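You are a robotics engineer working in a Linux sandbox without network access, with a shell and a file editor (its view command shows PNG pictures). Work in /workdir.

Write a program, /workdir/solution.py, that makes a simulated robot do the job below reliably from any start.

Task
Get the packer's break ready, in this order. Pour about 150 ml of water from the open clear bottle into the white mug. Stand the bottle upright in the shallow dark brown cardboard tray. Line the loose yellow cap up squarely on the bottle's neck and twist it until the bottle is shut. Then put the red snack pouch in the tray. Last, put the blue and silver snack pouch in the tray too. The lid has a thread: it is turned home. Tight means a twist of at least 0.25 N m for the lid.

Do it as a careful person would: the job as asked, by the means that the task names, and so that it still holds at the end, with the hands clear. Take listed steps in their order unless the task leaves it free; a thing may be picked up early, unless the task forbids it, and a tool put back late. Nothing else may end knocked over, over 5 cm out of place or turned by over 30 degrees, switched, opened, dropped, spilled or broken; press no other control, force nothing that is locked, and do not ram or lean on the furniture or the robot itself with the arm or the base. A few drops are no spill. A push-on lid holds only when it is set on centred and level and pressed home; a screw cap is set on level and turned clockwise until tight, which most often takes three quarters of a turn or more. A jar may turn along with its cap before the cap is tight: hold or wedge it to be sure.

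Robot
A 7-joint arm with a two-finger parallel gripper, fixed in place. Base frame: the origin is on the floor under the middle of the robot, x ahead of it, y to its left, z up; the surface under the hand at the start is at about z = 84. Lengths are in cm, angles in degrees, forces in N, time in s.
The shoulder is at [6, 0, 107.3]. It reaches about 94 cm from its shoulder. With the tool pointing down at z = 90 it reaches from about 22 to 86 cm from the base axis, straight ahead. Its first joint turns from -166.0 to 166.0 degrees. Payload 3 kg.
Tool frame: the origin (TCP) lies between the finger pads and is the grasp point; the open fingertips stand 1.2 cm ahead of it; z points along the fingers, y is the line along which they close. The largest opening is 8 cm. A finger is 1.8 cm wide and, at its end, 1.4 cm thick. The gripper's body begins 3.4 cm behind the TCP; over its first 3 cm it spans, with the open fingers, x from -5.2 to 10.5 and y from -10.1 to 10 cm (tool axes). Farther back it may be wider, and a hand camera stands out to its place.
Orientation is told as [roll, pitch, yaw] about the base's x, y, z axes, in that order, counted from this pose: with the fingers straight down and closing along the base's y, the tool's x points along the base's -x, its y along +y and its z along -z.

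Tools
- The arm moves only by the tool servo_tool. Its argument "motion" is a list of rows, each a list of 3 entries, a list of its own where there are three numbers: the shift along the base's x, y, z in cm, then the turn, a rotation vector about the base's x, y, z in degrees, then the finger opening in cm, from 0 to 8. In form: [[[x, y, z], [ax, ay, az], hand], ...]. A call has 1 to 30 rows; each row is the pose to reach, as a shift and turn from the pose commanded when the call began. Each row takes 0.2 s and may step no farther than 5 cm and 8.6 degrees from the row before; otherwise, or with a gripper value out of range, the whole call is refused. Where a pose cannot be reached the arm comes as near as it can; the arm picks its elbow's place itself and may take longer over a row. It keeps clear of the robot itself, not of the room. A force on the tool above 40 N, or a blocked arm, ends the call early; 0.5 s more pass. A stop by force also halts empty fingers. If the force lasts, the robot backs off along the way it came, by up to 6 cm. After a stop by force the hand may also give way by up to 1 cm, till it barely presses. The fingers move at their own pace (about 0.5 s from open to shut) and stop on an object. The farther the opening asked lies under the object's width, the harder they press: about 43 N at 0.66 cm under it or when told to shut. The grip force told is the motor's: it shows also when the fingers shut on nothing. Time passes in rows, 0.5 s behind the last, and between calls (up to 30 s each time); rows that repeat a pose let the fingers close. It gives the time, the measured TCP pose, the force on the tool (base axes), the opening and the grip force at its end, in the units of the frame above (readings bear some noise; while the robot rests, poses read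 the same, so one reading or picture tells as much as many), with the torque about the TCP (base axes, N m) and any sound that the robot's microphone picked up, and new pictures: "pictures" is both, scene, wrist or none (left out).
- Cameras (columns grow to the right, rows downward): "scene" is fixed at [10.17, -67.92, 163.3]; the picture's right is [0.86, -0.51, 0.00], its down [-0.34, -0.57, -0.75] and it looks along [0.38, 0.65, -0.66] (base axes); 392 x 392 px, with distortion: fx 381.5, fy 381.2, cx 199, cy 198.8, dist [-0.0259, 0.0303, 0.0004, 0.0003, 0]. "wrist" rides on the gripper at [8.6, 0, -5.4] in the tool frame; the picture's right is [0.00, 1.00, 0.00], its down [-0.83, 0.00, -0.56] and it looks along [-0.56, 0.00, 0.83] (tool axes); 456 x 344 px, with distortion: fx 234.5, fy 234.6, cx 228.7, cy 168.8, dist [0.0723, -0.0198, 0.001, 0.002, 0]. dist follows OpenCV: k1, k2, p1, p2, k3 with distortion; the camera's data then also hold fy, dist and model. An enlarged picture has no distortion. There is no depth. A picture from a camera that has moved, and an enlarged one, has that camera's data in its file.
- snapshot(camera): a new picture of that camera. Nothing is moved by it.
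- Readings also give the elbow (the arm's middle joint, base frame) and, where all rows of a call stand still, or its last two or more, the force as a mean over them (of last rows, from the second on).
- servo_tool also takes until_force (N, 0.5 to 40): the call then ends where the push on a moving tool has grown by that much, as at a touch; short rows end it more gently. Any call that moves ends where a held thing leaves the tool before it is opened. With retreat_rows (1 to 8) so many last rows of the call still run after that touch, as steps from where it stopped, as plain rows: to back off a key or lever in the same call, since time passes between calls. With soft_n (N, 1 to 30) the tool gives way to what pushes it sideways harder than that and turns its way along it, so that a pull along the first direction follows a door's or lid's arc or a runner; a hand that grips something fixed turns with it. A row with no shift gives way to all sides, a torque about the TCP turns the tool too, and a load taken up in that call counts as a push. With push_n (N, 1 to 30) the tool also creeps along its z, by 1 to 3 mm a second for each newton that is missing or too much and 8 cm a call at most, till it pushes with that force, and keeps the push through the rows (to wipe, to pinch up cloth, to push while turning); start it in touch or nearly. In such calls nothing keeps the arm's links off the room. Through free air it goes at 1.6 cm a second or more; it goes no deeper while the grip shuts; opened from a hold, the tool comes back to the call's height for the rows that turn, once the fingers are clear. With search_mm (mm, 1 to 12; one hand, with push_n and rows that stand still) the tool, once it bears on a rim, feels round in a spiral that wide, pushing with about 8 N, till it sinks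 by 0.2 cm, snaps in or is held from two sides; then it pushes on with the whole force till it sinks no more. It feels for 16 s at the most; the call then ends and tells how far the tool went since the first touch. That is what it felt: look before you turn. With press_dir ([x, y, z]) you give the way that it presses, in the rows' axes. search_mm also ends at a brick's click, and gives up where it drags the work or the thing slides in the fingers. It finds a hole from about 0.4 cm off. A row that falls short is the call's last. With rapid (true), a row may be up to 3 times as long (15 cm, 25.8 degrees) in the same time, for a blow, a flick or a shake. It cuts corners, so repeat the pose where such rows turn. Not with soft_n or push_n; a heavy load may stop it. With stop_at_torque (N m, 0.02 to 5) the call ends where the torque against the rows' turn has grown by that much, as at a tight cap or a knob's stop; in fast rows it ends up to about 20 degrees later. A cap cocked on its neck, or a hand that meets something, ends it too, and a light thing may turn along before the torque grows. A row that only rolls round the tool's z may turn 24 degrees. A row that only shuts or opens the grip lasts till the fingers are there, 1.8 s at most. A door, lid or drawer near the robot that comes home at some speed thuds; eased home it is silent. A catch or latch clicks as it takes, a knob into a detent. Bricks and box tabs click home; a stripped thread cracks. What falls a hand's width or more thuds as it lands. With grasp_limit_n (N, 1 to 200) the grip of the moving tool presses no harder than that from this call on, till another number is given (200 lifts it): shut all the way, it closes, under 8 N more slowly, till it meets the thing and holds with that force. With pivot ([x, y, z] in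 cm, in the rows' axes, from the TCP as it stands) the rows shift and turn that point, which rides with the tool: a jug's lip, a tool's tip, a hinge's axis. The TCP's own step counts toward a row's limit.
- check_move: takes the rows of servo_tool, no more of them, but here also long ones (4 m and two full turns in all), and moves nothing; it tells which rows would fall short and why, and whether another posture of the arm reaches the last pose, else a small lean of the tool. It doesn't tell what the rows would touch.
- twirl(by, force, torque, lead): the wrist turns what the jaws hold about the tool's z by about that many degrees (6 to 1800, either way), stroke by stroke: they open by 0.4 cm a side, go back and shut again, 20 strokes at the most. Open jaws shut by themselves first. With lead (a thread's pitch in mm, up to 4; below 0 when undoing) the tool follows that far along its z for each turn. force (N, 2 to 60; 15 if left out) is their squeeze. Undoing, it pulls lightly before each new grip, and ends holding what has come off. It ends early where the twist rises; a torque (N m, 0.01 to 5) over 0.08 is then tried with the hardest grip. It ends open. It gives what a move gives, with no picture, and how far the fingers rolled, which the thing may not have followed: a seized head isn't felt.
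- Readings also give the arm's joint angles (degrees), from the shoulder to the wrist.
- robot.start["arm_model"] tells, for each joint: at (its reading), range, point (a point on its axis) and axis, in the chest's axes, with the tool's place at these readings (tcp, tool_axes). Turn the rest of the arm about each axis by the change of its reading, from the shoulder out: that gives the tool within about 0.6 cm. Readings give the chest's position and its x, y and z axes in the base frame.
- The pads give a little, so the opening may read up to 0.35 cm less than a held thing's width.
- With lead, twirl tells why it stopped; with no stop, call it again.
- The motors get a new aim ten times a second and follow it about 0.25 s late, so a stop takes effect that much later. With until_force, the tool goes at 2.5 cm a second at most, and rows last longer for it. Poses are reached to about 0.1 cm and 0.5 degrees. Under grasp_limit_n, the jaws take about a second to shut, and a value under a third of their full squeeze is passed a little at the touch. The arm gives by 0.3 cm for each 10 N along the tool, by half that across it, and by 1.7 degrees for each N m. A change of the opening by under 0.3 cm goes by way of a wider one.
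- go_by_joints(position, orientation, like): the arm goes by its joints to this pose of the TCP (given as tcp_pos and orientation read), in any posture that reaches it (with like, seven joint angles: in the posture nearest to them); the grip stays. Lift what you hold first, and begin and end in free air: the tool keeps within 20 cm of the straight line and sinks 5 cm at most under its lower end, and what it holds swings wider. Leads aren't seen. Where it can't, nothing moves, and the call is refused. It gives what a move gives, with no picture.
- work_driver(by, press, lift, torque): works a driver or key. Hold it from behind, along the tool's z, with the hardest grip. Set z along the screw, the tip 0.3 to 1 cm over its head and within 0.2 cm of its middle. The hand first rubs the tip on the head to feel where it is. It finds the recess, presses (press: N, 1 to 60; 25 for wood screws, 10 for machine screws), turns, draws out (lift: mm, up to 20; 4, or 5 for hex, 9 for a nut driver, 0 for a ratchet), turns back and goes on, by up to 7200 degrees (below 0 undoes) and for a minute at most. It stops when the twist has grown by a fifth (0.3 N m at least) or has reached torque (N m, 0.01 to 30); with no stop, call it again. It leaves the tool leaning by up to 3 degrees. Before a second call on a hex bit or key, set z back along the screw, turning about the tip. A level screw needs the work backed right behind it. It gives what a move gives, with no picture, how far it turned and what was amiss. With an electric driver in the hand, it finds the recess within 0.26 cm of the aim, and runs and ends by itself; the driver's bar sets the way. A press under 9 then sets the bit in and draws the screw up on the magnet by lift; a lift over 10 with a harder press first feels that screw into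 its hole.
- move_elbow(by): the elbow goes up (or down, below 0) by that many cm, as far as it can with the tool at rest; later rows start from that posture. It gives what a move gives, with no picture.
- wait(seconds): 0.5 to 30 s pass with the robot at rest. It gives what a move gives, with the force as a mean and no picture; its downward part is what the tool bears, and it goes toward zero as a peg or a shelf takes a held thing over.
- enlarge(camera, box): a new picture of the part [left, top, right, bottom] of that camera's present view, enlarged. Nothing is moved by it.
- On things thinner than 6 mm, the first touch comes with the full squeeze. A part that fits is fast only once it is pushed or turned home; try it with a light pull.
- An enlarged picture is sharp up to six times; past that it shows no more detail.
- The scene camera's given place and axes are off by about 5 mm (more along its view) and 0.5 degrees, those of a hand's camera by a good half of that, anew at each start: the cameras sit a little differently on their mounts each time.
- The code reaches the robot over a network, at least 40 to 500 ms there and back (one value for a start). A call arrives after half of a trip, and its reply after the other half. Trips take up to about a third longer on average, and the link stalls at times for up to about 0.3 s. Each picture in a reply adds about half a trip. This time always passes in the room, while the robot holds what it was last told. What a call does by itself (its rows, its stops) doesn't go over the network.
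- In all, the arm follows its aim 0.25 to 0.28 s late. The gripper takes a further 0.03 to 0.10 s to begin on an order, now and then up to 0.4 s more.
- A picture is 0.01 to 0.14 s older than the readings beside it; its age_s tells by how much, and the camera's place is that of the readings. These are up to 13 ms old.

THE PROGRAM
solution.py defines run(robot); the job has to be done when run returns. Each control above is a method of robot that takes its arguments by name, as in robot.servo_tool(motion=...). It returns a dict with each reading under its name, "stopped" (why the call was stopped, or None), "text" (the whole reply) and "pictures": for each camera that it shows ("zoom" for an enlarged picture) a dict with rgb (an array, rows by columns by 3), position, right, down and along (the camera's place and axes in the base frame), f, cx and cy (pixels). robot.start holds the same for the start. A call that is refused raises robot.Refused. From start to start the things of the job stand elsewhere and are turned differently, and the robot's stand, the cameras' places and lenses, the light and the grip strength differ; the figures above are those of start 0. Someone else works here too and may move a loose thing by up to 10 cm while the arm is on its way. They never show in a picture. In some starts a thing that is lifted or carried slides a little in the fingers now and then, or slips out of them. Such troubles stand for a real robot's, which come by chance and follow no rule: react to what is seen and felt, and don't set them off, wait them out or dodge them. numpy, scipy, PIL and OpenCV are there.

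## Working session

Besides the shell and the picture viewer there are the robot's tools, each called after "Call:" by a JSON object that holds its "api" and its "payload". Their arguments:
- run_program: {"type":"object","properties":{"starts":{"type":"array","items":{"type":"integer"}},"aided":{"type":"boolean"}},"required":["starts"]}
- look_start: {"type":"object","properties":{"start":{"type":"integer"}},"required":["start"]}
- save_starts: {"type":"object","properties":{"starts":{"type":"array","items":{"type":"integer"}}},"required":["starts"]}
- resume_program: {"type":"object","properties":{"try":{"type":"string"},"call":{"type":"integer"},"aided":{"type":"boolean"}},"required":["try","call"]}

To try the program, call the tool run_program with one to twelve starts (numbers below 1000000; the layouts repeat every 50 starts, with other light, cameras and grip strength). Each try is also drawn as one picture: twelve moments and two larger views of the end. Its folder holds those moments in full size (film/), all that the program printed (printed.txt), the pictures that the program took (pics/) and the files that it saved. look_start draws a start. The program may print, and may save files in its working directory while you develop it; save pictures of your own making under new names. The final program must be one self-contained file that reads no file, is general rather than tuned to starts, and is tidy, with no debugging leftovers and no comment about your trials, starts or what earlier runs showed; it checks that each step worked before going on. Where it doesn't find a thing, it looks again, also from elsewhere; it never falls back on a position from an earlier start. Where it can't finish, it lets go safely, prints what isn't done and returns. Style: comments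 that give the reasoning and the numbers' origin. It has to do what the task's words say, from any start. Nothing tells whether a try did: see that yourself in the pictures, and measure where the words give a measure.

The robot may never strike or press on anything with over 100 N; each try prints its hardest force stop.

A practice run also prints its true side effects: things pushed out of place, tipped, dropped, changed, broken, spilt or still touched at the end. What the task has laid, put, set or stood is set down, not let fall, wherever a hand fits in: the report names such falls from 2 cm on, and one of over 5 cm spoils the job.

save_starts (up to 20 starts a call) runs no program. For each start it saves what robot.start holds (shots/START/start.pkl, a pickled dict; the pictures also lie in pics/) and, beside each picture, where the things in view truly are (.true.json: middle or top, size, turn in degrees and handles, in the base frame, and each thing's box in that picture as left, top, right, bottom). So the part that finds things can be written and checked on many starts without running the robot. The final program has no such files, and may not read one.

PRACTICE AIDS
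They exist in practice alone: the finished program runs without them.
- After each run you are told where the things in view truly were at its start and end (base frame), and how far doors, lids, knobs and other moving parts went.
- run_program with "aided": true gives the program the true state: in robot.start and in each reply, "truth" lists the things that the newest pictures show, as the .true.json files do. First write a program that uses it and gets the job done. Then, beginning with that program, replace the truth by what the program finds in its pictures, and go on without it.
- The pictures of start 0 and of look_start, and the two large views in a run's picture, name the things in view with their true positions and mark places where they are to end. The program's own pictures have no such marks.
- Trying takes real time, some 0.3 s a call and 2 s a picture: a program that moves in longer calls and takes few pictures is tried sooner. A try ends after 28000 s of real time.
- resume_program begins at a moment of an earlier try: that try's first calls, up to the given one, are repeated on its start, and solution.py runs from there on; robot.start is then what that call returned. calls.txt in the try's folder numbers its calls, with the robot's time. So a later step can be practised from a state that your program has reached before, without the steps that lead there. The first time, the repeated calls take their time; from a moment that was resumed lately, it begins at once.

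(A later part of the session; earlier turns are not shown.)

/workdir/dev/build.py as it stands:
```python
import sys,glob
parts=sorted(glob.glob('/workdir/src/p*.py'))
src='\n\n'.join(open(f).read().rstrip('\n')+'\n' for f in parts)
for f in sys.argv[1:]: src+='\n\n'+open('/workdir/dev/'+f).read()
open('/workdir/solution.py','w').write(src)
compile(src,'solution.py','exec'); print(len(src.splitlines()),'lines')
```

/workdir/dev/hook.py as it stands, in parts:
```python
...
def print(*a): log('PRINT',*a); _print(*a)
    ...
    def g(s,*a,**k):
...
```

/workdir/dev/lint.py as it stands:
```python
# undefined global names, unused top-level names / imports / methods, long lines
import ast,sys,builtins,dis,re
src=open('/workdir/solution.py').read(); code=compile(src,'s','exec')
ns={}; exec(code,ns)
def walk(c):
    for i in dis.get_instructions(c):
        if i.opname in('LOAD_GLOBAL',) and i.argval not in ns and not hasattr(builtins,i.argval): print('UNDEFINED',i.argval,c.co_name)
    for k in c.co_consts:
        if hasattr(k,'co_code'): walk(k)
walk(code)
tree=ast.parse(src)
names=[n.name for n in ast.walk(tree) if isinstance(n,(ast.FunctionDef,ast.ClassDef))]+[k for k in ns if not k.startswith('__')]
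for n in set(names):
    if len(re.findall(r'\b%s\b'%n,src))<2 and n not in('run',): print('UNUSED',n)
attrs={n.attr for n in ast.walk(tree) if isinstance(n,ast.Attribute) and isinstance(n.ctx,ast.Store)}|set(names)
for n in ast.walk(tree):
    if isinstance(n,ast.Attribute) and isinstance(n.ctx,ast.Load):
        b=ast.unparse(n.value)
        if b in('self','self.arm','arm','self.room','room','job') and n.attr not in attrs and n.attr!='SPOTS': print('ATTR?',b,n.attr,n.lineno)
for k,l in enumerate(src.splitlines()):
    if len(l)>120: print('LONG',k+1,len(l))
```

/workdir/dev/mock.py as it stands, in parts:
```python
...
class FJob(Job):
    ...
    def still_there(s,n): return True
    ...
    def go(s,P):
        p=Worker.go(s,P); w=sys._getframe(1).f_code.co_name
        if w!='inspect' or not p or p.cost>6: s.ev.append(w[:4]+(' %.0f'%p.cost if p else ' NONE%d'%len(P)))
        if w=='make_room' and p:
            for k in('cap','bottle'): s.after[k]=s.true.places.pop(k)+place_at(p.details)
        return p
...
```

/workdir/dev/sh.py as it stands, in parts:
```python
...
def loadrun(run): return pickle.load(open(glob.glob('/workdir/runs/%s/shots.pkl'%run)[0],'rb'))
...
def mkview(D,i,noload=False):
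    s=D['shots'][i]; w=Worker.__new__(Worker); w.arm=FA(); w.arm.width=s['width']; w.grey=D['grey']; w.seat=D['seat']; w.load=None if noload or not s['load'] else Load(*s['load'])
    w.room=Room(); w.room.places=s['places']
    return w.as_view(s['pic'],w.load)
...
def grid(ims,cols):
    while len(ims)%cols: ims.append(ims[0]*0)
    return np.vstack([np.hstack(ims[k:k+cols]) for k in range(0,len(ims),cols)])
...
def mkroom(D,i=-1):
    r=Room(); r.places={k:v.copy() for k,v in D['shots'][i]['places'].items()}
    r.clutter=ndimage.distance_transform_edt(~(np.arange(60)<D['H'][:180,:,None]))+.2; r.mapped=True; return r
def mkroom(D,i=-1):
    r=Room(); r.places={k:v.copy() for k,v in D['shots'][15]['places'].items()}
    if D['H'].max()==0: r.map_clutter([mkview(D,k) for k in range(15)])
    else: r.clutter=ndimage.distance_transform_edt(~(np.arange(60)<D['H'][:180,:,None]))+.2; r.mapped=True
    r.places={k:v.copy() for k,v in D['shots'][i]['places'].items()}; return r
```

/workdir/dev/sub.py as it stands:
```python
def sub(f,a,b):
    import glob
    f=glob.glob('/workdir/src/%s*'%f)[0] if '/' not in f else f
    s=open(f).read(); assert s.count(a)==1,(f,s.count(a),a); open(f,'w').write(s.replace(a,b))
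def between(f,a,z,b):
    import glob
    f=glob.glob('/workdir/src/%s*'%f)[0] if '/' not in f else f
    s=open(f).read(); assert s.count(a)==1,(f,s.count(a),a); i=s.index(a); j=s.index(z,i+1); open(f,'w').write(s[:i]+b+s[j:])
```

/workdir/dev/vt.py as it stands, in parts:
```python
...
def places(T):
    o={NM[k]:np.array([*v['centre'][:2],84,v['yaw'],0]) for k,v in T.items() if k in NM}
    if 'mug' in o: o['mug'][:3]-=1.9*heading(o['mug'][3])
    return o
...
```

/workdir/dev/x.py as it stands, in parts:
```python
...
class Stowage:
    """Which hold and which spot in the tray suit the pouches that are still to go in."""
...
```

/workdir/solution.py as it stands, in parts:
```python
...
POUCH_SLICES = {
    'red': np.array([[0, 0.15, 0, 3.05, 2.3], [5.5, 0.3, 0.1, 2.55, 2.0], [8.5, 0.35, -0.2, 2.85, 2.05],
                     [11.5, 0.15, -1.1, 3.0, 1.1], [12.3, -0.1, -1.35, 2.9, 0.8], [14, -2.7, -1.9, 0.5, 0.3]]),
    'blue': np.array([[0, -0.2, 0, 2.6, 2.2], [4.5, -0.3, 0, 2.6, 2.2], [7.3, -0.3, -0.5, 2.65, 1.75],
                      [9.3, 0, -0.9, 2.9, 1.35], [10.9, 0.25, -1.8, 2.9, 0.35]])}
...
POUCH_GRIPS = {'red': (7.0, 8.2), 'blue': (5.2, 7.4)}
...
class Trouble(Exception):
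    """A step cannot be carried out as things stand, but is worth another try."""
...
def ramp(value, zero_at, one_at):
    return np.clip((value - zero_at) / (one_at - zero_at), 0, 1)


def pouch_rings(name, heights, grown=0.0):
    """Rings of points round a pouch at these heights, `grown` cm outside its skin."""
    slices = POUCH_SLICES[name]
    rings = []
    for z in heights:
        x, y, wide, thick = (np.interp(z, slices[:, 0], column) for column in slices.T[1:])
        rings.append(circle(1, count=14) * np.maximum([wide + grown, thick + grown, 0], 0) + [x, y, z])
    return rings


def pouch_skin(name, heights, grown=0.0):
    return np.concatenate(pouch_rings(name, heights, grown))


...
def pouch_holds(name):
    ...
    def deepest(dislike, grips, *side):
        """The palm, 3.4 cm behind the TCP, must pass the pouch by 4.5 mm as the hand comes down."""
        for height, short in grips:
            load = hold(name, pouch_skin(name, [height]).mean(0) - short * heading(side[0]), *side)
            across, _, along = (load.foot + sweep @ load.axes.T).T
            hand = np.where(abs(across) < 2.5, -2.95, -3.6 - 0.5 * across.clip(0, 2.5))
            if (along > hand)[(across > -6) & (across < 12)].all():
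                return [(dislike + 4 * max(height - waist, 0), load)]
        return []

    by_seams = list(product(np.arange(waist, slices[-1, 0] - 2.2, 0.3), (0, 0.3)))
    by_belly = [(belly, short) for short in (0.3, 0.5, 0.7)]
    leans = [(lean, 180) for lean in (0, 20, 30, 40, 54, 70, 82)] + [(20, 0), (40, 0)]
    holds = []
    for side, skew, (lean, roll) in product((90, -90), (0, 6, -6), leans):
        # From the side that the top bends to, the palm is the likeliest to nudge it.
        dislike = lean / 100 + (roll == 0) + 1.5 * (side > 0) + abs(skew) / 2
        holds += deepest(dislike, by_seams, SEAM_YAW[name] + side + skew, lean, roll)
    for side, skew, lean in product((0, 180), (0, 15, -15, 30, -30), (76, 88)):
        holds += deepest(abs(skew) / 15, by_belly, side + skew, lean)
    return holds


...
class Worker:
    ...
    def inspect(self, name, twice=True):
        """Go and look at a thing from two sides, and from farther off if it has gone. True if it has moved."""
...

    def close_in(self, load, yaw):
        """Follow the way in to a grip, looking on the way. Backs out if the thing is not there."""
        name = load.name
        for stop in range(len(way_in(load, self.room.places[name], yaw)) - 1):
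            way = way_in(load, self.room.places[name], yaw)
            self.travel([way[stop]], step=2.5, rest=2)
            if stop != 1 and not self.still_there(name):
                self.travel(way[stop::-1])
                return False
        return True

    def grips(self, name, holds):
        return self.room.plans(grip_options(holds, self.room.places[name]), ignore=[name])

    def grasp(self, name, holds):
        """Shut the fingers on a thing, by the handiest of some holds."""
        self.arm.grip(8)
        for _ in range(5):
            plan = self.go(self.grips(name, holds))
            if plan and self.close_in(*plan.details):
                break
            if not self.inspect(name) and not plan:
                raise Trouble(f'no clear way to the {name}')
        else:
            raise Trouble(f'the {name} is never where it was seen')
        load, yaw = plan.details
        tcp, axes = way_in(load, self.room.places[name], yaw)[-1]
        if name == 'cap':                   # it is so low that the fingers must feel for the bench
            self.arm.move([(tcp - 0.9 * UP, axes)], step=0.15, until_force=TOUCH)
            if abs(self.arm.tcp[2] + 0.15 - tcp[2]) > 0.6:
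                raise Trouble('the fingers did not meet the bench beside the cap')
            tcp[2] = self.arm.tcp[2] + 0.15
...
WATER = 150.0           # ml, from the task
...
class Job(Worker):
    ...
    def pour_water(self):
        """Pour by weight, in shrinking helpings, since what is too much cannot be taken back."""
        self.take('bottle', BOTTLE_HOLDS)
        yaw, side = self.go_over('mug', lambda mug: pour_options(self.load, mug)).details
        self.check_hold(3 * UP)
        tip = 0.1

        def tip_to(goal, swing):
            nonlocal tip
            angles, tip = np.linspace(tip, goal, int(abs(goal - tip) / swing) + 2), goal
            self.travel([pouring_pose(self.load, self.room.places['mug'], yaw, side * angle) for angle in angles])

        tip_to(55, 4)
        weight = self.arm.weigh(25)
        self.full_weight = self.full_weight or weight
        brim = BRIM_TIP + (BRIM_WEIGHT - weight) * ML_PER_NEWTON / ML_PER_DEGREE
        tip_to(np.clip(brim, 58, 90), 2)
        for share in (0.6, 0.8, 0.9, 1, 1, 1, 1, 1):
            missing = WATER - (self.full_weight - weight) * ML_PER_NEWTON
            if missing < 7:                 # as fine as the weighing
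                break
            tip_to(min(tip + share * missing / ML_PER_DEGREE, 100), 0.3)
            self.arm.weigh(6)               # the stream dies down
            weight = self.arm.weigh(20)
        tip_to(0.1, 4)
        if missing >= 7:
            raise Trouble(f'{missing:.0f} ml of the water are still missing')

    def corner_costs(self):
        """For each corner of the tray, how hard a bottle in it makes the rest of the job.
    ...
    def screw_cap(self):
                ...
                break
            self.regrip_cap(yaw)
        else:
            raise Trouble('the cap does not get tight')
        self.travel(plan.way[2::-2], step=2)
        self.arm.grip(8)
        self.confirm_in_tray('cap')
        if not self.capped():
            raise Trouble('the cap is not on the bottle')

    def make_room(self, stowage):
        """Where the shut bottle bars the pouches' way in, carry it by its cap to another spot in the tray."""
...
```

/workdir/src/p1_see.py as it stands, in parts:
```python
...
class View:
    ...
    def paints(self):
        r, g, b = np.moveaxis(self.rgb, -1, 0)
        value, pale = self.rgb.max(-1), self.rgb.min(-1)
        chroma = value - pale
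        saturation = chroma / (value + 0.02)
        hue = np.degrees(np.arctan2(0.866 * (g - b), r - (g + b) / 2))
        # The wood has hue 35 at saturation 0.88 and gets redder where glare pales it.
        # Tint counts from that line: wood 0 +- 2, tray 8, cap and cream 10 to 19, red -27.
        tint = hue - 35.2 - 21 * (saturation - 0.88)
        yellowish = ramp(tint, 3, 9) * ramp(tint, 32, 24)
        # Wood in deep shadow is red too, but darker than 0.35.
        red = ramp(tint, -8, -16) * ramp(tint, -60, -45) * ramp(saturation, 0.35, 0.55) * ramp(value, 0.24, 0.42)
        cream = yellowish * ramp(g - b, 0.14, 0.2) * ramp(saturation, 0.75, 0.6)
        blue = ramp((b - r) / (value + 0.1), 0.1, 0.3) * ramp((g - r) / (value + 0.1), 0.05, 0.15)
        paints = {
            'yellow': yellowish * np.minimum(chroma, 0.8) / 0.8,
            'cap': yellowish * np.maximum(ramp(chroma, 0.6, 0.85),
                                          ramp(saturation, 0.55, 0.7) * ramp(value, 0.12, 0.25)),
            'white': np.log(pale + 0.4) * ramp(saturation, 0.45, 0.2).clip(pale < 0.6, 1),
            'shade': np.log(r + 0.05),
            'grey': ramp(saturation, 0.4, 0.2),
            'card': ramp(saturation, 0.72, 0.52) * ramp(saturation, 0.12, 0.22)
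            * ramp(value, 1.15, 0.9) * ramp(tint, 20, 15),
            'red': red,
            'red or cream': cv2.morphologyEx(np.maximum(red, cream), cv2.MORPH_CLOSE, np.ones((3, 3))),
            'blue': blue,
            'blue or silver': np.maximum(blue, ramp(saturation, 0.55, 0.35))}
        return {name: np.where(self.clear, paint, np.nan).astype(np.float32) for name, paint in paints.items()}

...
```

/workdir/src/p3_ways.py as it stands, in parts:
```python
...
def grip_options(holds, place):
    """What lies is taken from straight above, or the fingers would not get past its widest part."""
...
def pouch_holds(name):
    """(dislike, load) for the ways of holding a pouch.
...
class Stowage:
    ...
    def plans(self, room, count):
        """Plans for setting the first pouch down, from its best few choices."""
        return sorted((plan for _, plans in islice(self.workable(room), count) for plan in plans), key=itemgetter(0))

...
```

```bash
cd /workdir; cat dev/e_slip4.py; for f in runs/030_*/log.txt runs/029_*/log.txt; do echo == $f; grep -v -E "go\(|still_there|inspect|survey|^     |POSTURE" $f | grep -i -E "blue|HOLD|TRY" | sed -e 's/  */ /g' | cut -c1-230 | head -14; done | head -120
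```

```text
def inhand(job):
    n=CUR[0]; a=job.arm; c=(np.array(TR[n]['centre'])-a.tcp); az=np.degrees(np.arctan2(a.axes[1,1],a.axes[0,1]))+90; c=c@turn(2,az)
    yaw=(TR[n]['yaw']-az+180)%360-180
    return '%.0f:%s y%d t%d w%.2f f%.0f'%(a.reply['clock'],c.round(1),yaw,TR[n]['tilt'],a.width,a.squeeze)
CUR=[0]
def _run(robot):
    job=Job(robot); job.find_things(); room=job.room; arm=job.arm; home={n:room.places[n].copy() for n in POUCH_SLICES}; job.still_there=lambda n:True
    for kind,name in product(KINDS,('blue','red')):
        CUR[0]=name; SQUEEZE[name]=200
        if TR[name]['centre'][2]<80: continue
        if kind=='top': holds=[h for h in pouch_holds(name) if -(h[1].foot@h[1].axes)[2]>POUCH_WAIST[name]+.1]
        elif kind=='thin': holds=[(abs(k)/5,hold(name,np.array(dict(red=[.3,0,6.8],blue=[-.3,0,5.5])[name])-.5*heading(s+k),s+k,74,width=4.4)) for s in(0,180) for k in(0,15,-15,30,-30)]
        else: holds=[(l/20,hold(name,np.array(dict(red=[.35,-.2,8.2],blue=[-.3,-.3,6.2])[name]),s,l,width=5.3)) for s,l in((-90,40),(-90,55),(-90,72),(90,82))]
        back=lambda p:length(p[:3]-home[name][:3])+abs((p[3]-home[name][3]+180)%360-180)/30
        try:
            job.inspect(name)
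            if TR[name]['tilt']>20: job.take(name,pouch_holds(name)); job.free_spots.append(home[name][:3]); job.put_aside(back); job.inspect(name); log('X restood')
            room.places[name]=tplace(name)
            if not job.grips(name,holds): log('X',name,kind,'none'); continue
            job.take(name,holds); log('X',name,kind,_fmt(job.load),inhand(job))
            for k in range(6):
                spot=(room.places['tray'] if k%2==0 else home[name])[:3]
                job.go(room.plans([(0,way_down(job.load,place_at(spot+5*UP,yaw))[1:],None) for yaw in AZIMUTHS],load=job.load)); log('X   ',inhand(job))
            job.put_aside(back)
        except (Trouble,robot.Refused) as e:
            log('X TROUBLE',str(e)[:40],inhand(job),job.arm.tcp); job.load=None
            with suppress(Trouble): job.let_go()
            room.places[name]=tplace(name)
KINDS=('seam','thin','top','seam','top')
== runs/030_start127/log.txt
 117 take(blue,[4]) -> None w5.40 sq23 foot[67.21 -3.31 95.89] blue[67.0, -3.4, 101.4] y18 t1 
X blue seam blue:90/40 117:[-0.2 0.1 -0.7] y91 t1 w5.40 f23
X TROUBLE the blue is not in the fingers 146:[-16.6 11.2 -21.3] y-133 t103 w0.00 f17 [ 67.37 -3.56 107.22]
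 268 take(blue,[85]) -> None w5.90 sq23 foot[64.77 21.55 98.46] blue[63.6, 16.2, 98.0] y-180 t108 
 284 set_down(19.57) -> 84.61 w5.90 sq23 foot[67.41 -3.04 84.61] blue[67.1, -3.7, 90.0] y-152 t18 
 323 take(blue,[10]) -> None w4.52 sq23 foot[65.95 -2.6 95.89] blue[66.1, -2.7, 101.4] y-137 t1 
X blue thin blue:0/74 323:[ 0.4 -0.2 -0.1] y-178 t1 w4.52 f23
X TROUBLE the blue is not in the fingers 365:[ -4.6 10.7 -20.7] y84 t103 w0.00 f18 [ 67.11 -2.89 106.62]
X TROUBLE no clear way to the blue 522:[ 10.6 -7.9 -12.2] y-36 t103 w7.99 f0 [61.05 -0.32 98.07]
X TROUBLE no clear way to the blue 602:[ 10.6 -7.9 -12.1] y-36 t103 w7.94 f0 [61.06 -0.33 98.04]
X TROUBLE no clear way to the blue 733:[ 10.6 -7.9 -12.3] y-36 t103 w8.00 f0 [61.04 -0.26 98.16]
== runs/030_start202/log.txt
 107 take(blue,[4]) -> None w5.41 sq22 foot[61.42 -6.19 95.8 ] blue[61.3, -6.0, 101.3] y-69 t0 
X blue seam blue:90/40 107:[-0.2 0.1 -0.7] y90 t0 w5.41 f22
 161 set_down(19.46) -> 84.50 w5.27 sq18 foot[61.76 -6.34 84.5 ] blue[61.9, -5.9, 89.9] y-54 t10 
 260 take(blue,[10]) -> None w4.58 sq21 foot[60.74 -7.41 96.06] blue[60.8, -7.4, 101.6] y-61 t0 
X blue thin blue:0/74 260:[ 0.2 -0.1 0.1] y-179 t0 w4.58 f21
 320 set_down(19.45) -> 84.61 w4.45 sq19 foot[61.62 -6.16 84.61] blue[62.0, -6.2, 89.8] y-64 t7 
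 437 take(blue,[70]) -> None w5.96 sq22 foot[61.2 -6.24 95.87] blue[61.1, -6.1, 101.4] y-60 t1 
X blue top blue:90/0 437:[-0.8 0. -2.4] y89 t1 w5.96 f22
 458 set_down(19.57) -> 84.03 w5.96 sq22 foot[61.61 -6.36 84.03] blue[61.5, -6.3, 89.6] y-60 t1 
 532 take(blue,[4]) -> None w5.38 sq21 foot[61.51 -6.06 95.88] blue[61.4, -5.8, 100.9] y-63 t6 
X blue seam blue:90/40 532:[-0.4 0. -1.2] y86 t6 w5.38 f21
 584 set_down(19.52) -> 84.70 w5.20 sq17 foot[61.48 -6.32 84.7 ] blue[61.6, -5.9, 89.7] y-69 t5 
 656 take(blue,[70]) -> None w5.95 sq23 foot[61.11 -5.93 95.92] blue[61.1, -5.8, 101.4] y-67 t0 
X blue top blue:90/0 656:[-0.7 0.1 -2.5] y90 t0 w5.95 f23
== runs/030_start204/log.txt
 111 take(blue,[4]) -> None w5.34 sq25 foot[54.82 29.72 95.98] blue[54.6, 29.7, 101.5] y15 t0 
X blue seam blue:-90/82 111:[ 0.4 -0.1 -0.7] y-90 t0 w5.34 f25
 154 set_down(19.54) -> 84.17 w5.28 sq24 foot[54.66 29.62 84.17] blue[54.4, 29.5, 89.7] y4 t5 
X blue thin none
 348 take(blue,[70]) -> None w5.99 sq25 foot[54.49 28.93 95.86] blue[54.4, 28.9, 101.4] y6 t0 
X blue top blue:-90/38 348:[ 0.6 -0.1 -2.7] y-90 t0 w5.99 f25
 384 set_down(19.57) -> 84.22 w5.93 sq24 foot[54.6 29.73 84.22] blue[54.6, 29.8, 89.6] y-3 t2 
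 484 take(blue,[4]) -> None w5.38 sq25 foot[54.53 29.77 95.53] blue[54.3, 29.7, 101.2] y-2 t1 
X blue seam blue:-90/82 484:[ 0.3 -0.1 -0.7] y-89 t1 w5.38 f25
 522 set_down(19.55) -> 84.03 w5.32 sq24 foot[54.76 29.59 84.03] blue[54.5, 29.5, 89.6] y2 t3 
 599 take(blue,[70]) -> None w5.97 sq25 foot[54.23 29.15 95.9 ] blue[54.1, 29.2, 101.4] y3 t0 
X blue top blue:90/0 599:[-0.8 0.1 -2.5] y90 t0 w5.97 f25
 638 set_down(19.47) -> 84.14 w5.95 sq24 foot[54.73 29.63 84.14] blue[54.7, 29.6, 89.6] y29 t2 
== runs/030_start205/log.txt
 102 take(blue,[4]) -> None w5.31 sq43 foot[36.68 28.37 95.98] blue[36.4, 28.4, 101.6] y1 t0 
X blue seam blue:-90/82 102:[ 0.3 -0. -0.6] y-90 t0 w5.31 f43
 153 set_down(19.51) -> 84.22 w5.25 sq40 foot[36.58 28.26 84.22] blue[36.5, 28.0, 89.7] y37 t7 
X TROUBLE the hand met something short of the blue 247:[ 7.5 -0.1 -15. ] y-29 t0 w7.95 f0 [ 33.61 20.74 104.46]
 356 take(blue,[70]) -> None w5.93 sq42 foot[36.96 27.49 96.08] blue[36.9, 27.4, 101.6] y35 t0 
X blue top blue:-90/55 356:[ 0.6 -0.1 -2.5] y-90 t0 w5.93 f42
 387 set_down(19.56) -> 83.98 w5.91 sq43 foot[36.75 28.3 83.98] blue[36.6, 28.3, 89.5] y29 t0 
 467 take(blue,[4]) -> None w5.34 sq43 foot[36.61 28.12 95.93] blue[36.4, 28.0, 101.4] y30 t2 
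X blue seam blue:-90/82 467:[ 0.2 -0.1 -0.8] y-88 t2 w5.34 f43
 514 set_down(19.50) -> 84.18 w5.28 sq42 foot[36.51 28.28 84.18] blue[36.3, 28.1, 89.6] y33 t4 
X TROUBLE the blue is not in the fingers 575:[ -7.2 -5. -17.5] y-41 t90 w0.00 f33 [ 36.61 27.14 104. ]
== runs/030_start217/log.txt
 98 take(blue,[4]) -> None w5.34 sq39 foot[49.84 7.59 95.88] blue[50.1, 7.6, 101.4] y170 t1 
X blue seam blue:90/40 98:[-0.2 0. -0.7] y90 t1 w5.34 f39
 135 set_down(19.47) -> 84.24 w5.27 sq36 foot[50.04 7.39 84.24] blue[50.3, 7.1, 89.6] y176 t2 
 231 take(blue,[10]) -> None w4.62 sq39 foot[50.03 7.36 95.95] blue[50.1, 7.4, 101.5] y175 t1 
X blue thin blue:-30/74 231:[ 0.3 -0.1 0. ] y-149 t1 w4.62 f39
 284 set_down(19.49) -> 85.53 w4.10 sq34 foot[50.02 7.34 85.53] blue[50.0, 7.4, 89.7] y167 t6 
 331 take(blue,[70]) -> None w5.94 sq40 foot[50.41 7.3 96.02] blue[50.6, 7.3, 101.6] y178 t1 
X blue top blue:-90/0 331:[ 0.6 -0.1 -2.4] y-89 t1 w5.94 f40
 370 set_down(19.46) -> 84.11 w5.94 sq38 foot[50.11 7.37 84.11] blue[50.1, 7.3, 89.6] y180 t2 
 430 take(blue,[4]) -> None w5.36 sq39 foot[49.95 7.41 95.91] blue[50.2, 7.4, 101.4] y179 t1 
X blue seam blue:90/40 430:[-0.3 0.1 -0.7] y90 t1 w5.36 f39
 471 set_down(19.53) -> 84.24 w5.31 sq38 foot[50.15 7.28 84.24] blue[50.4, 7.2, 89.7] y-180 t5 
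 536 take(blue,[70]) -> None w5.91 sq39 foot[50.05 7.68 96.02] blue[50.2, 7.7, 101.6] y177 t0 
X blue top blue:90/20 536:[-0.6 0. -2.4] y88 t0 w5.91 f39
== runs/029_start127/log.txt
 117 take(blue,[14]) -> None w4.88 sq11 foot[67.26 -3.2 95.99] blue[67.3, -3.2, 101.5] y17 t0 
X blue thin 12 blue:180/72 118:[0.8 0.1 1.4] y0 t0 w4.88 f11
X TROUBLE the blue is not in the fingers 172:[ 1.7 -10.8 -10.4] y15 t90 w0.00 f18 [66.49 -3.35 96.89]
== runs/029_start204/log.txt
X blue thin none
X blue thin none
 380 take(blue,[3]) -> None w5.35 sq25 foot[54.54 29.56 96.26] blue[54.3, 29.5, 101.7] y15 t0 
X blue seam 40 blue:-90/82 381:[ 0.1 -0.1 -0.5] y-89 t0 w5.35 f25
 434 set_down(10,0.50) -> 84.07 w5.35 sq25 foot[54.74 29.71 84.07] blue[54.5, 29.6, 89.5] y15 t0 
== runs/029_start205/log.txt
X TROUBLE the hand met something short of the blue 95:[ 0.4 -0.3 -0.7] y-135 t0 w7.99 f0 [36.71 27.88 90.16]
 137 take(blue,[14]) -> None w5.01 sq43 foot[36.51 28.66 95.85] blue[36.5, 28.7, 101.4] y4 t0 
X blue thin 40 blue:-45/72 138:[ 0.2 -0.2 1.2] y-135 t0 w5.01 f42
 180 set_down(10,0.50) -> 84.23 w4.93 sq40 foot[36.47 28.64 84.23] blue[36.3, 28.6, 89.6] y3 t3 
 294 take(blue,[3]) -> None w5.32 sq43 foot[36.18 29.32 95.96] blue[36.0, 29.2, 101.5] y10 t0 
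X blue seam 40 blue:-90/82 295:[-0. -0. -0.6] y-89 t0 w5.32 f43
 340 set_down(10,0.50) -> 83.99 w5.31 sq43 foot[36.19 29.23 83.99] blue[36.0, 29.2, 89.5] y10 t0 
== runs/029_start217/log.txt
 95 take(blue,[14]) -> None w4.93 sq11 foot[49.8 7.48 95.96] blue[49.9, 7.5, 101.5] y170 t1 
X blue thin 12 blue:-30/72 96:[ 0.1 -0.1 1.4] y-149 t1 w4.93 f11
 144 set_down(10,0.50) -> 84.22 w4.93 sq11 foot[49.83 7.52 84.22] blue[49.9, 7.6, 89.6] y170 t0 
 250 take(blue,[14]) -> None w4.87 sq39 foot[50.39 7.07 95.88] blue[50.5, 7.1, 101.5] y175 t0 
X blue thin 40 blue:-30/72 251:[ 0.3 -0.1 1.3] y-148 t1 w4.87 f40
 299 set_down(10,0.50) -> 84.73 w4.59 sq36 foot[50.4 7.06 84.73] blue[51.1, 6.7, 89.6] y173 t1 
 479 take(blue,[3]) -> None w5.21 sq35 foot[51.28 6.36 96.08] blue[51.5, 6.1, 101.4] y168 t5 
X blue seam 40 blue:90/55 480:[-0.7 0. -0.8] y84 t5 w5.21 f35
 524 set_down(10,0.50) -> 84.36 w5.21 sq36 foot[51.36 6.34 84.36] blue[51.6, 6.2, 89.7] y168 t4 
```

```bash
cd /workdir/dev; cat > t57.py <<'E'
from sh import *
def nm(l): return '%d/%d h%.1f'%(round(np.degrees(np.arctan2(-l.axes[1,0],l.axes[1,1]))),round(np.degrees(np.arccos(np.clip(-l.axes[2,2],-1,1)))),(-l.foot@l.axes)[2])
for run,i in (('043_start135',87),('043_start609',94),('043_start713',84),('043_start423',84),('043_start620',96),('043_start701',86),('043_start721',88),('043_start607',95)):
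    D=loadrun(run); r=mkroom(D,i); g={}
    for p in r.plans(grip_options(pouch_holds('blue'),r.places['blue']),ignore=['blue']): g.setdefault(nm(p.details[0]),p.cost)
    print(run,' | '.join('%s %.1f'%x for x in list(g.items())[:9]), '|| first deep:',[(k,round(v,1)) for k,v in g.items() if float(k.split('h')[1])<7.5][:2])
    S=Stowage(r,['blue']); g={}
    for p in S.plans(r,30): g.setdefault(nm(p.details[0]),p.cost)
    print('    ',' | '.join('%s %.1f'%x for x in list(g.items())[:9]))
E
python3 t57.py
```

```text
043_start135 95/20 h7.4 1.6 | 95/0 h8.0 3.2 | 89/20 h7.4 4.6 | -150/76 h5.2 4.6 | 101/20 h7.4 5.0 | 101/0 h8.0 6.3 | 89/0 h8.0 6.3 | -85/0 h8.0 6.9 | -79/0 h8.0 8.6 || first deep: [('95/20 h7.4', np.float64(1.6)), ('89/20 h7.4', np.float64(4.6))]
     95/0 h8.0 12.8 | 95/20 h7.4 14.7 | 101/20 h7.4 24.7 | 89/20 h7.4 33.1
043_start609 95/20 h7.4 0.3 | 95/30 h7.4 0.4 | 95/40 h7.4 0.5 | 95/54 h7.4 0.7 | -85/20 h7.4 1.4 | -85/40 h7.4 1.7 | -85/70 h7.4 2.3 | 95/0 h8.0 2.6 | -85/82 h7.4 2.6 || first deep: [('95/20 h7.4', np.float64(0.3)), ('95/30 h7.4', np.float64(0.4))]
     95/40 h7.4 17.0 | -85/70 h7.4 18.7 | 89/40 h7.4 54.8
043_start713 89/70 h7.4 6.1 | 89/82 h7.4 6.3 | -85/40 h7.4 8.0 | 95/70 h7.4 8.1 | -91/40 h7.4 8.3 | 95/82 h7.4 8.8 | 95/54 h7.4 9.5 | 89/54 h7.4 9.7 | 101/54 h7.4 35.2 || first deep: [('89/70 h7.4', np.float64(6.1)), ('89/82 h7.4', np.float64(6.3))]
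     -85/40 h7.4 19.4 | -91/40 h7.4 20.3 | 89/54 h7.4 30.7 | 95/30 h7.4 33.6 | 95/20 h7.4 35.9
043_start423 -85/82 h7.4 5.5 | -85/70 h7.4 5.5 | -91/70 h7.4 7.2 | -85/54 h8.0 7.3 | -91/82 h7.4 7.4 | -91/54 h7.7 8.0 | -85/40 h8.3 8.6 | -85/30 h8.3 8.7 | -85/20 h8.3 8.8 || first deep: [('-85/82 h7.4', np.float64(5.5)), ('-85/70 h7.4', np.float64(5.5))]
     -85/54 h8.0 17.0 | -91/54 h7.7 22.4 | -85/40 h8.3 25.4 | -91/30 h8.3 37.0
043_start620 15/76 h5.2 2.1 | 30/76 h5.2 3.8 | 89/20 h7.4 8.3 | 89/30 h7.4 10.6 | 95/20 h7.4 13.1 | -79/20 h8.6 13.9 | 101/20 h8.6 14.9 | 89/0 h8.0 15.1 | -85/20 h8.3 15.7 || first deep: [('15/76 h5.2', np.float64(2.1)), ('30/76 h5.2', np.float64(3.8))]
     101/20 h8.6 21.0 | 89/20 h7.4 25.1 | 95/20 h8.3 28.6 | 95/54 h7.4 29.5
043_start701 95/20 h7.4 1.0 | 95/30 h7.4 1.1 | 180/76 h5.2 1.9 | -85/20 h7.4 1.9 | 165/76 h5.2 2.1 | 95/0 h8.0 2.7 | 95/70 h7.4 2.9 | 150/76 h5.2 3.1 | 95/82 h7.4 3.3 || first deep: [('95/20 h7.4', np.float64(1.0)), ('95/30 h7.4', np.float64(1.1))]
     95/70 h7.4 29.5 | 101/70 h7.4 32.1 | 95/54 h7.4 52.3
043_start721 95/20 h7.4 0.2 | 95/30 h7.4 0.3 | 95/40 h7.4 0.4 | 95/54 h7.4 0.6 | 95/70 h7.4 0.8 | -85/20 h7.4 1.2 | 95/82 h7.4 1.3 | -85/40 h7.4 1.5 | 95/0 h8.0 2.5 || first deep: [('95/20 h7.4', np.float64(0.2)), ('95/30 h7.4', np.float64(0.3))]
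     95/40 h7.4 12.0 | 95/54 h7.4 16.4 | -85/70 h7.4 39.1
043_start607 95/20 h7.4 0.3 | 95/30 h7.4 0.4 | 95/40 h7.4 0.5 | 95/54 h7.4 0.9 | 180/76 h5.2 1.1 | -85/20 h7.4 1.3 | -85/40 h7.4 1.5 | 165/76 h5.2 2.1 | 15/76 h5.2 2.2 || first deep: [('95/20 h7.4', np.float64(0.3)), ('95/30 h7.4', np.float64(0.4))]
     95/40 h7.4 13.0 | 95/54 h7.4 23.0 | 89/30 h7.4 23.5 | 95/70 h7.4 110.4
```

```bash
cd /workdir/dev; python3 - <<'E'
from sh import *
ims=[]
for run,i,paint in (('043_start620',75,'red or cream'),('043_start135',96,'blue'),('043_start135',95,'blue')):
    D=loadrun(run); im=D['shots'][i]['pic']['rgb'].copy(); ims.append(im)
    p=mkview(D,i).paints[paint]; q=np.repeat((np.nan_to_num(p)*255).clip(0,255).astype(np.uint8)[...,None],3,2); q[np.isnan(p)]=(0,0,120); ims.append(q)
cv2.imwrite('t.png',grid([ims[k] for k in (0,2,4,1,3,5)],3)[...,::-1])
E
grep -A22 "left the tool" ../runs/043_start135/log.txt | sed -e 's/  */ /g' | cut -c1-170
```

```text
 STOP 694.60 [ 36.68 21.85 103.96] stopped in row 9: the held thing left the tool; the commanded pose is now the measured one
PRINT Trouble: the blue is not in the fingers
 699 let_go() -> None 
~~~ 707 go([105]) -> Plan(3.5 None q[34 28 10 90 54 39 95]) 
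<tra 0.66 #90> 710 inspect(tray) -> False [59.45 61.56 84. 53.1 0. ] ERR -0.05 0.06 0 
~~ 720 go([70]) -> Plan(1.2 None q[ 60 36 -10 66 -35 43 -123]) 
<cap 0.51 #92> 722 inspect(bottle) -> False [65.19 64.54 84.4 0. 0. ] ERR 0.29 -0.16 0 
~ 725 go([137]) -> Plan(0.1 None q[ 72 31 -20 94 -53 27 -94]) 
<red 0.49 #94> 727 inspect(red) -> False [ 56.72 63.17 84.4 265.87 0. ] ERR 0.02 -0.13 4 cpu5
 727 stow(red) -> None cpu5
~~ 738 go([258]) -> Plan(0.4 None q[ 87 -7 -28 128 -35 97 -35]) 
<blu 0.32 #96>~~ POSTURE 747.60 [ 3. 0. 12. 106. 26. 117. 33.] [ 15. 0. 0. 106. 26. 117. 33.] None
 749 go([271]) -> Plan(0.2 None q[ 3 0 12 106 26 117 33]) 
<blu 0.41 #98>~~ 765 go([212]) -> Plan(0.3 None q[ 39 -29 -29 122 34 98 75]) 
<blu 0.63 #100>~ 781 go([177]) -> Plan(0.3 None q[ 26 -8 -20 139 2 98 6]) 
<blu 0.63 #102> 783 inspect(blue) -> False [ 34.83 11.24 86.3 325.6 90. ] ERR 3.23 4.34 1 tilt92 cpu11
 783 inspect(blue) -> True [ 34.83 11.24 86.3 325.6 90. ] ERR 3.23 4.34 1 tilt92 cpu34
~ 800 go([298]) -> Plan(21.7 [ 9.28 10.48 -0. ] q[ 20 -14 -50 154 35 86 31]) 
~ 828 go([168]) -> Plan(0.4 None q[ 62 -22 -63 145 26 72 50]) 
<blu 0.66 #104>~ 846 go([195]) -> Plan(0.2 None q[ 21 -3 -17 135 14 97 15]) 
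<blu 0.75 #106> 848 inspect(blue) -> False [ 37.74 15.56 86.3 325.73 90. ] ERR 3.14 4.56 0 tilt90 cpu15
 848 inspect(blue) -> True [ 37.74 15.56 86.3 325.73 90. ] ERR 3.14 4.56 0 tilt90 cpu27
 848 push(blue,[576]) -> None cpu28
```

View /workdir/dev/t.png

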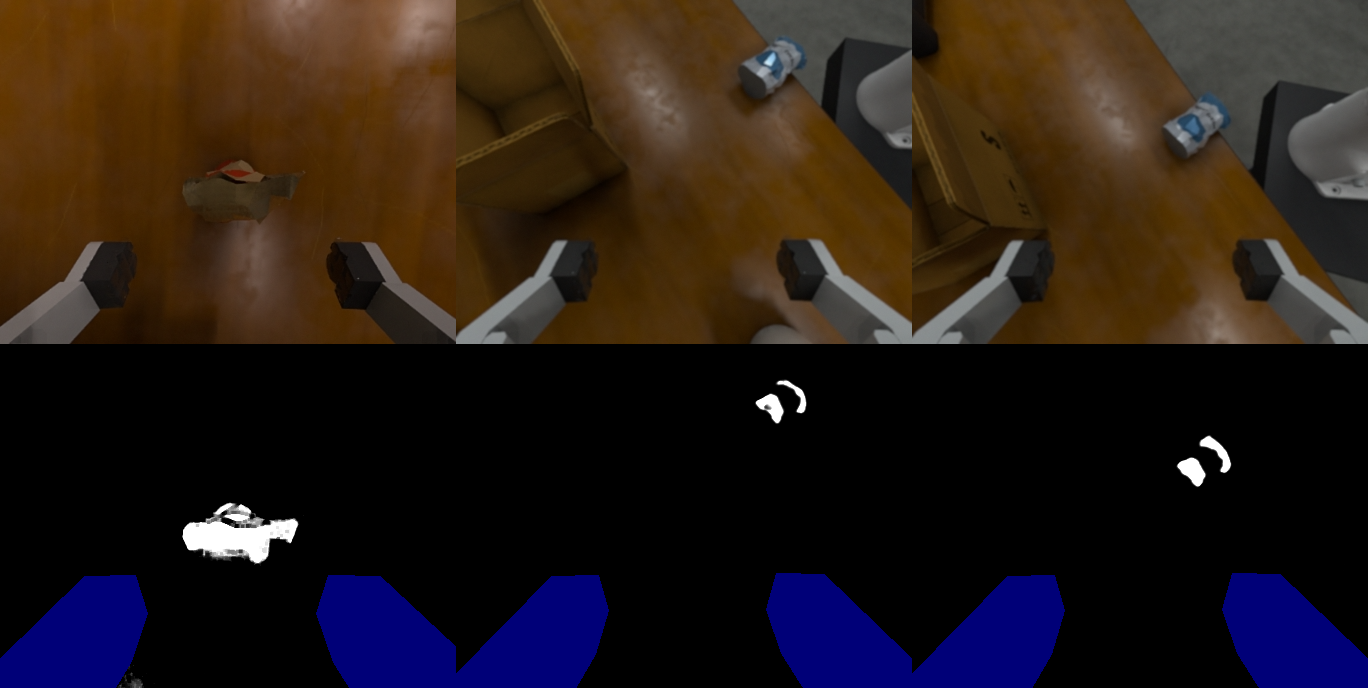

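```bash
cd /workdir; for r in 620 609 713; do echo == $r; grep -E "TURN|mean_twist|set_down\(1.85" runs/043_start$r/log.txt | tail -n 11 | grep -v "105.6[0-9] w" | sed -e 's/  */ /g' | cut -c1-200; done
```

```text
== 620
 327 set_down(1.85) -> 105.23 w3.05 sq44 foot[ 56.79 67.78 105.23] cap[56.8, 67.7, 105.8] y-165 t5 
 TURN F [-0. -1. 7.] [ 1. -1. 8.] T [-0.07, 0.1, 0.0] w 3.05 bottle[56.8, 67.7, 95.1] y-156 t1 cap[56.6, 67.6, 105.7] y125 t1 rel 79 
 TURN F [-0. 0. 7.] [ 1. -1. 5.] T [-0.16, 0.05, -0.02] w 3.03 bottle[57.0, 67.8, 95.0] y-160 t0 cap[57.0, 67.8, 105.6] y55 t0 rel 145 
 TURN F [-1. 0. 7.] [ 0. -0. 7.] T [-0.19, -0.01, 0.01] w 3.05 bottle[56.9, 67.9, 95.0] y-163 t0 cap[56.9, 67.8, 105.5] y-14 t0 rel 211 
 TURN F [0. 1. 7.] [ 1. -0. 8.] T [0.09, 0.09, 0.02] w 3.03 bottle[56.9, 67.9, 95.0] y-163 t0 cap[56.9, 67.9, 105.5] y-54 t0 rel 251 
 394 mean_twist() -> 0.01 
 TURN F [-2. -2. 27.] [ 0. -3. 29.] T [-0.27, -0.16, 0.04] w 3.05 bottle[57.1, 68.5, 95.1] y-165 t3 cap[57.4, 68.9, 105.5] y-122 t2 rel 317 
 422 mean_twist() -> 0.02 
 TURN F [-3. -3. 28.] [-0. -1. 3.] T [-0.02, -0.03, 0.0] w 3.06 bottle[57.2, 68.6, 95.1] y-172 t2 cap[57.5, 69.0, 105.5] y-148 t2 rel 336 stopped in row 12: the torque grew
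== 609
 400 set_down(1.85) -> 105.01 w3.05 sq29 foot[ 63.47 61.35 105.01] cap[63.5, 61.3, 105.8] y54 t4 
 TURN F [-0. -1. 8.] [1. 0. 9.] T [-0.2, 0.06, 0.03] w 3.05 bottle[63.5, 61.4, 95.0] y-84 t1 cap[63.4, 61.3, 105.7] y9 t1 rel 267 
 TURN F [-1. -1. 7.] [-0. -2. 8.] T [-0.03, -0.06, 0.01] w 3.08 bottle[63.5, 61.5, 95.0] y-85 t0 cap[63.5, 61.5, 105.6] y-36 t0 rel 311 
 TURN F [-0. -0. 8.] [ 0. -0. 8.] T [-0.04, 0.0, 0.01] w 3.07 bottle[63.6, 61.5, 95.0] y-88 t0 cap[63.6, 61.5, 105.6] y-81 t0 rel 353 
 TURN F [-0. -0. 7.] [-1. 0. 6.] T [0.01, 0.13, 0.07] w 3.06 bottle[63.6, 61.6, 95.0] y-89 t0 cap[63.7, 61.5, 105.5] y-127 t0 rel 38 
 TURN F [ 1. -1. 7.] [ 1. -1. 6.] T [-0.11, 0.09, 0.03] w 3.04 bottle[63.6, 61.5, 95.0] y-89 t0 cap[63.6, 61.5, 105.5] y-171 t0 rel 82 
 TURN F [ 0. -0. 7.] [ 1. -1. 8.] T [-0.08, -0.14, -0.02] w 3.09 bottle[63.6, 61.6, 95.0] y-90 t0 cap[63.6, 61.6, 105.4] y163 t0 rel 107 
 488 mean_twist() -> -0.01 
 TURN F [ 0. 3. 27.] [ 2. 1. 27.] T [-0.16, -0.16, 0.15] w 3.09 bottle[63.4, 61.0, 95.1] y-91 t2 cap[63.3, 60.6, 105.5] y119 t2 rel 150 
 515 mean_twist() -> -0.01 
 TURN F [ 0. 3. 28.] [-0. -0. 4.] T [-0.05, 0.03, 0.03] w 3.06 bottle[63.4, 61.0, 95.1] y-100 t2 cap[63.2, 60.8, 105.4] y100 t2 rel 160 stopped in row 10: the torque grew
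== 713
 462 set_down(1.85) -> 104.99 w3.02 sq44 foot[ 67.38 43.53 104.99] cap[67.3, 43.5, 105.7] y74 t0 
 TURN F [-0. -1. 8.] [ 0. -0. 6.] T [-0.11, -0.11, 0.01] w 3.02 bottle[67.5, 43.7, 95.0] y45 t0 cap[67.5, 43.7, 105.6] y4 t0 rel 41 
 TURN F [-0. -0. 8.] [ 0. -0. 8.] T [-0.03, 0.16, 0.03] w 3.04 bottle[67.6, 43.6, 95.0] y40 t0 cap[67.6, 43.5, 105.5] y-66 t1 rel 106 
 TURN F [-0. 0. 8.] [ 0. -1. 8.] T [-0.18, 0.18, 0.0] w 3.04 bottle[67.9, 43.6, 95.0] y32 t1 cap[67.8, 43.5, 105.5] y-136 t1 rel 168 
 TURN F [ 0. -0. 8.] [ 0. 0. 11.] T [-0.2, 0.08, -0.01] w 3.04 bottle[68.0, 43.6, 95.0] y31 t0 cap[68.0, 43.5, 105.4] y-176 t0 rel 207 
 529 mean_twist() -> -0.04 
 TURN F [-4. -2. 28.] [-2. -1. 4.] T [-0.19, 0.07, -0.02] w 3.06 bottle[68.7, 44.3, 95.1] y13 t2 cap[69.1, 44.2, 105.5] y135 t2 rel 238 stopped in row 21: the torque grew
```

```bash
cd /workdir/dev; cat > x.py <<'E'
from sub import *
sub('p3',"""                return [(dislike + 4 * max(height - waist, 0), load)]
        return []

    by_seams = list(product(np.arange(waist, slices[-1, 0] - 2.2, 0.3), (0, 0.3)))""","""                return [(dislike + 15 * ramp(height, waist, highest), load)]
        return []

    by_seams = list(product(np.arange(waist, highest, 0.3), (0, 0.3)))""")
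sub('p3',"""    slices = POUCH_SLICES[name]
    belly, waist = POUCH_GRIPS[name]
    skin = pouch_skin(name, np.linspace(0, slices[-1, 0], 15))
""","""    top = POUCH_SLICES[name][-1, 0]
    (belly, waist), highest = POUCH_GRIPS[name], top - 2.2
    skin = pouch_skin(name, np.linspace(0, top, 15))
""")
sub('p3',"1.5 * (side > 0) + abs(skew) / 2\n","1.5 * (side > 0) + 0.8 * abs(skew)\n")
sub('p5',"""    def close_in(self, load, yaw):
        \"\"\"Follow the way in to a grip, looking on the way. Backs out if the thing is not there.\"\"\"""","""    def close_in(self, load, yaw, wary=True):
        \"\"\"Follow the way in to a grip, looking on the way. If wary, back out where the thing seems to be gone.\"\"\"""")
sub('p5',"if stop != 1 and not self.still_there(name):","if stop != 1 and not self.still_there(name) and wary:")
sub('p5',"""        for _ in range(5):
            plan = self.go(self.grips(name, holds))
            if plan and self.close_in(*plan.details):
                break
            if not self.inspect(name) and not plan:
                raise Trouble(f'no clear way to the {name}')
""","""        false_alarms = 0                    # from some sides a thing looks unlike itself
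        for _ in range(5):
            plan = self.go(self.grips(name, holds))
            if plan and self.close_in(*plan.details, wary=false_alarms < 2):
                break
            if not self.inspect(name):
                false_alarms += 1
                if not plan:
                    raise Trouble(f'no clear way to the {name}')
""")
sub('p6',"""            raise Trouble(f'{missing:.0f} ml of the water are still missing')
""","""            raise Trouble(f'{missing:.0f} ml of the water are still missing')
        print(f'Poured {WATER - missing:.0f} ml, by weight.')
""")
sub('p6',"""            raise Trouble('the cap is not on the bottle')
""","""            raise Trouble('the cap is not on the bottle')
        print(f'Turned the cap home with {twist} N m.')
""")
E
python3 x.py; cd ..; python3 dev/build.py; python3 dev/lint.py; grep -n -i -E "run [0-9]|start [0-9]|trial|earlier|layout" solution.py; awk 'length>120' solution.py; cd dev; (python3 mock.py 4 23 35 > m1.txt 2>&1 &  python3 mock.py 4 20 13 > m2.txt 2>&1; wait); cat m1.txt m2.txt
```

```text
1920 lines
ATTR? self RESERVE 1073
635:    A graze is dear but allowed, or a few mm of error could undo what an earlier step counted on.
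23  gras 1 1 !Poured 183 ml, by weight. 12 gras 3 2 !Turned the cap home with 0.33 N m. make NONE0 gras 28 put_ 24 gras 27 put_ 17 h31 153s
35  gras 2 1 !Poured 183 ml, by weight. 16 gras 3 2 !Turned the cap home with 0.33 N m. make 17 gras 20 put_ 18 gras 17 put_ 13 h35 89s
20  gras 0 1 !Poured 183 ml, by weight. 17 gras 3 2 !Turned the cap home with 0.33 N m. make 29 gras 32 put_ 31 gras 26 put_ 6 h46 129s [tighten>turn_cap:MISS 0.6#0]
13  gras 0 1 !Poured 183 ml, by weight. 15 gras 3 1 !Turned the cap home with 0.33 N m. make NONE0 gras 35 put_ 35 make NONE0 gras 48 put_ 11 h41 64s [put_in_tray>grasp:clutter 0.1#2] [put_in_tray>lift:clutter 0.0#31]
```

```bash
cd /workdir; cp -r src dev/src_0826; cp solution.py dev/solution_0826.py
```

```text
(no output)
```

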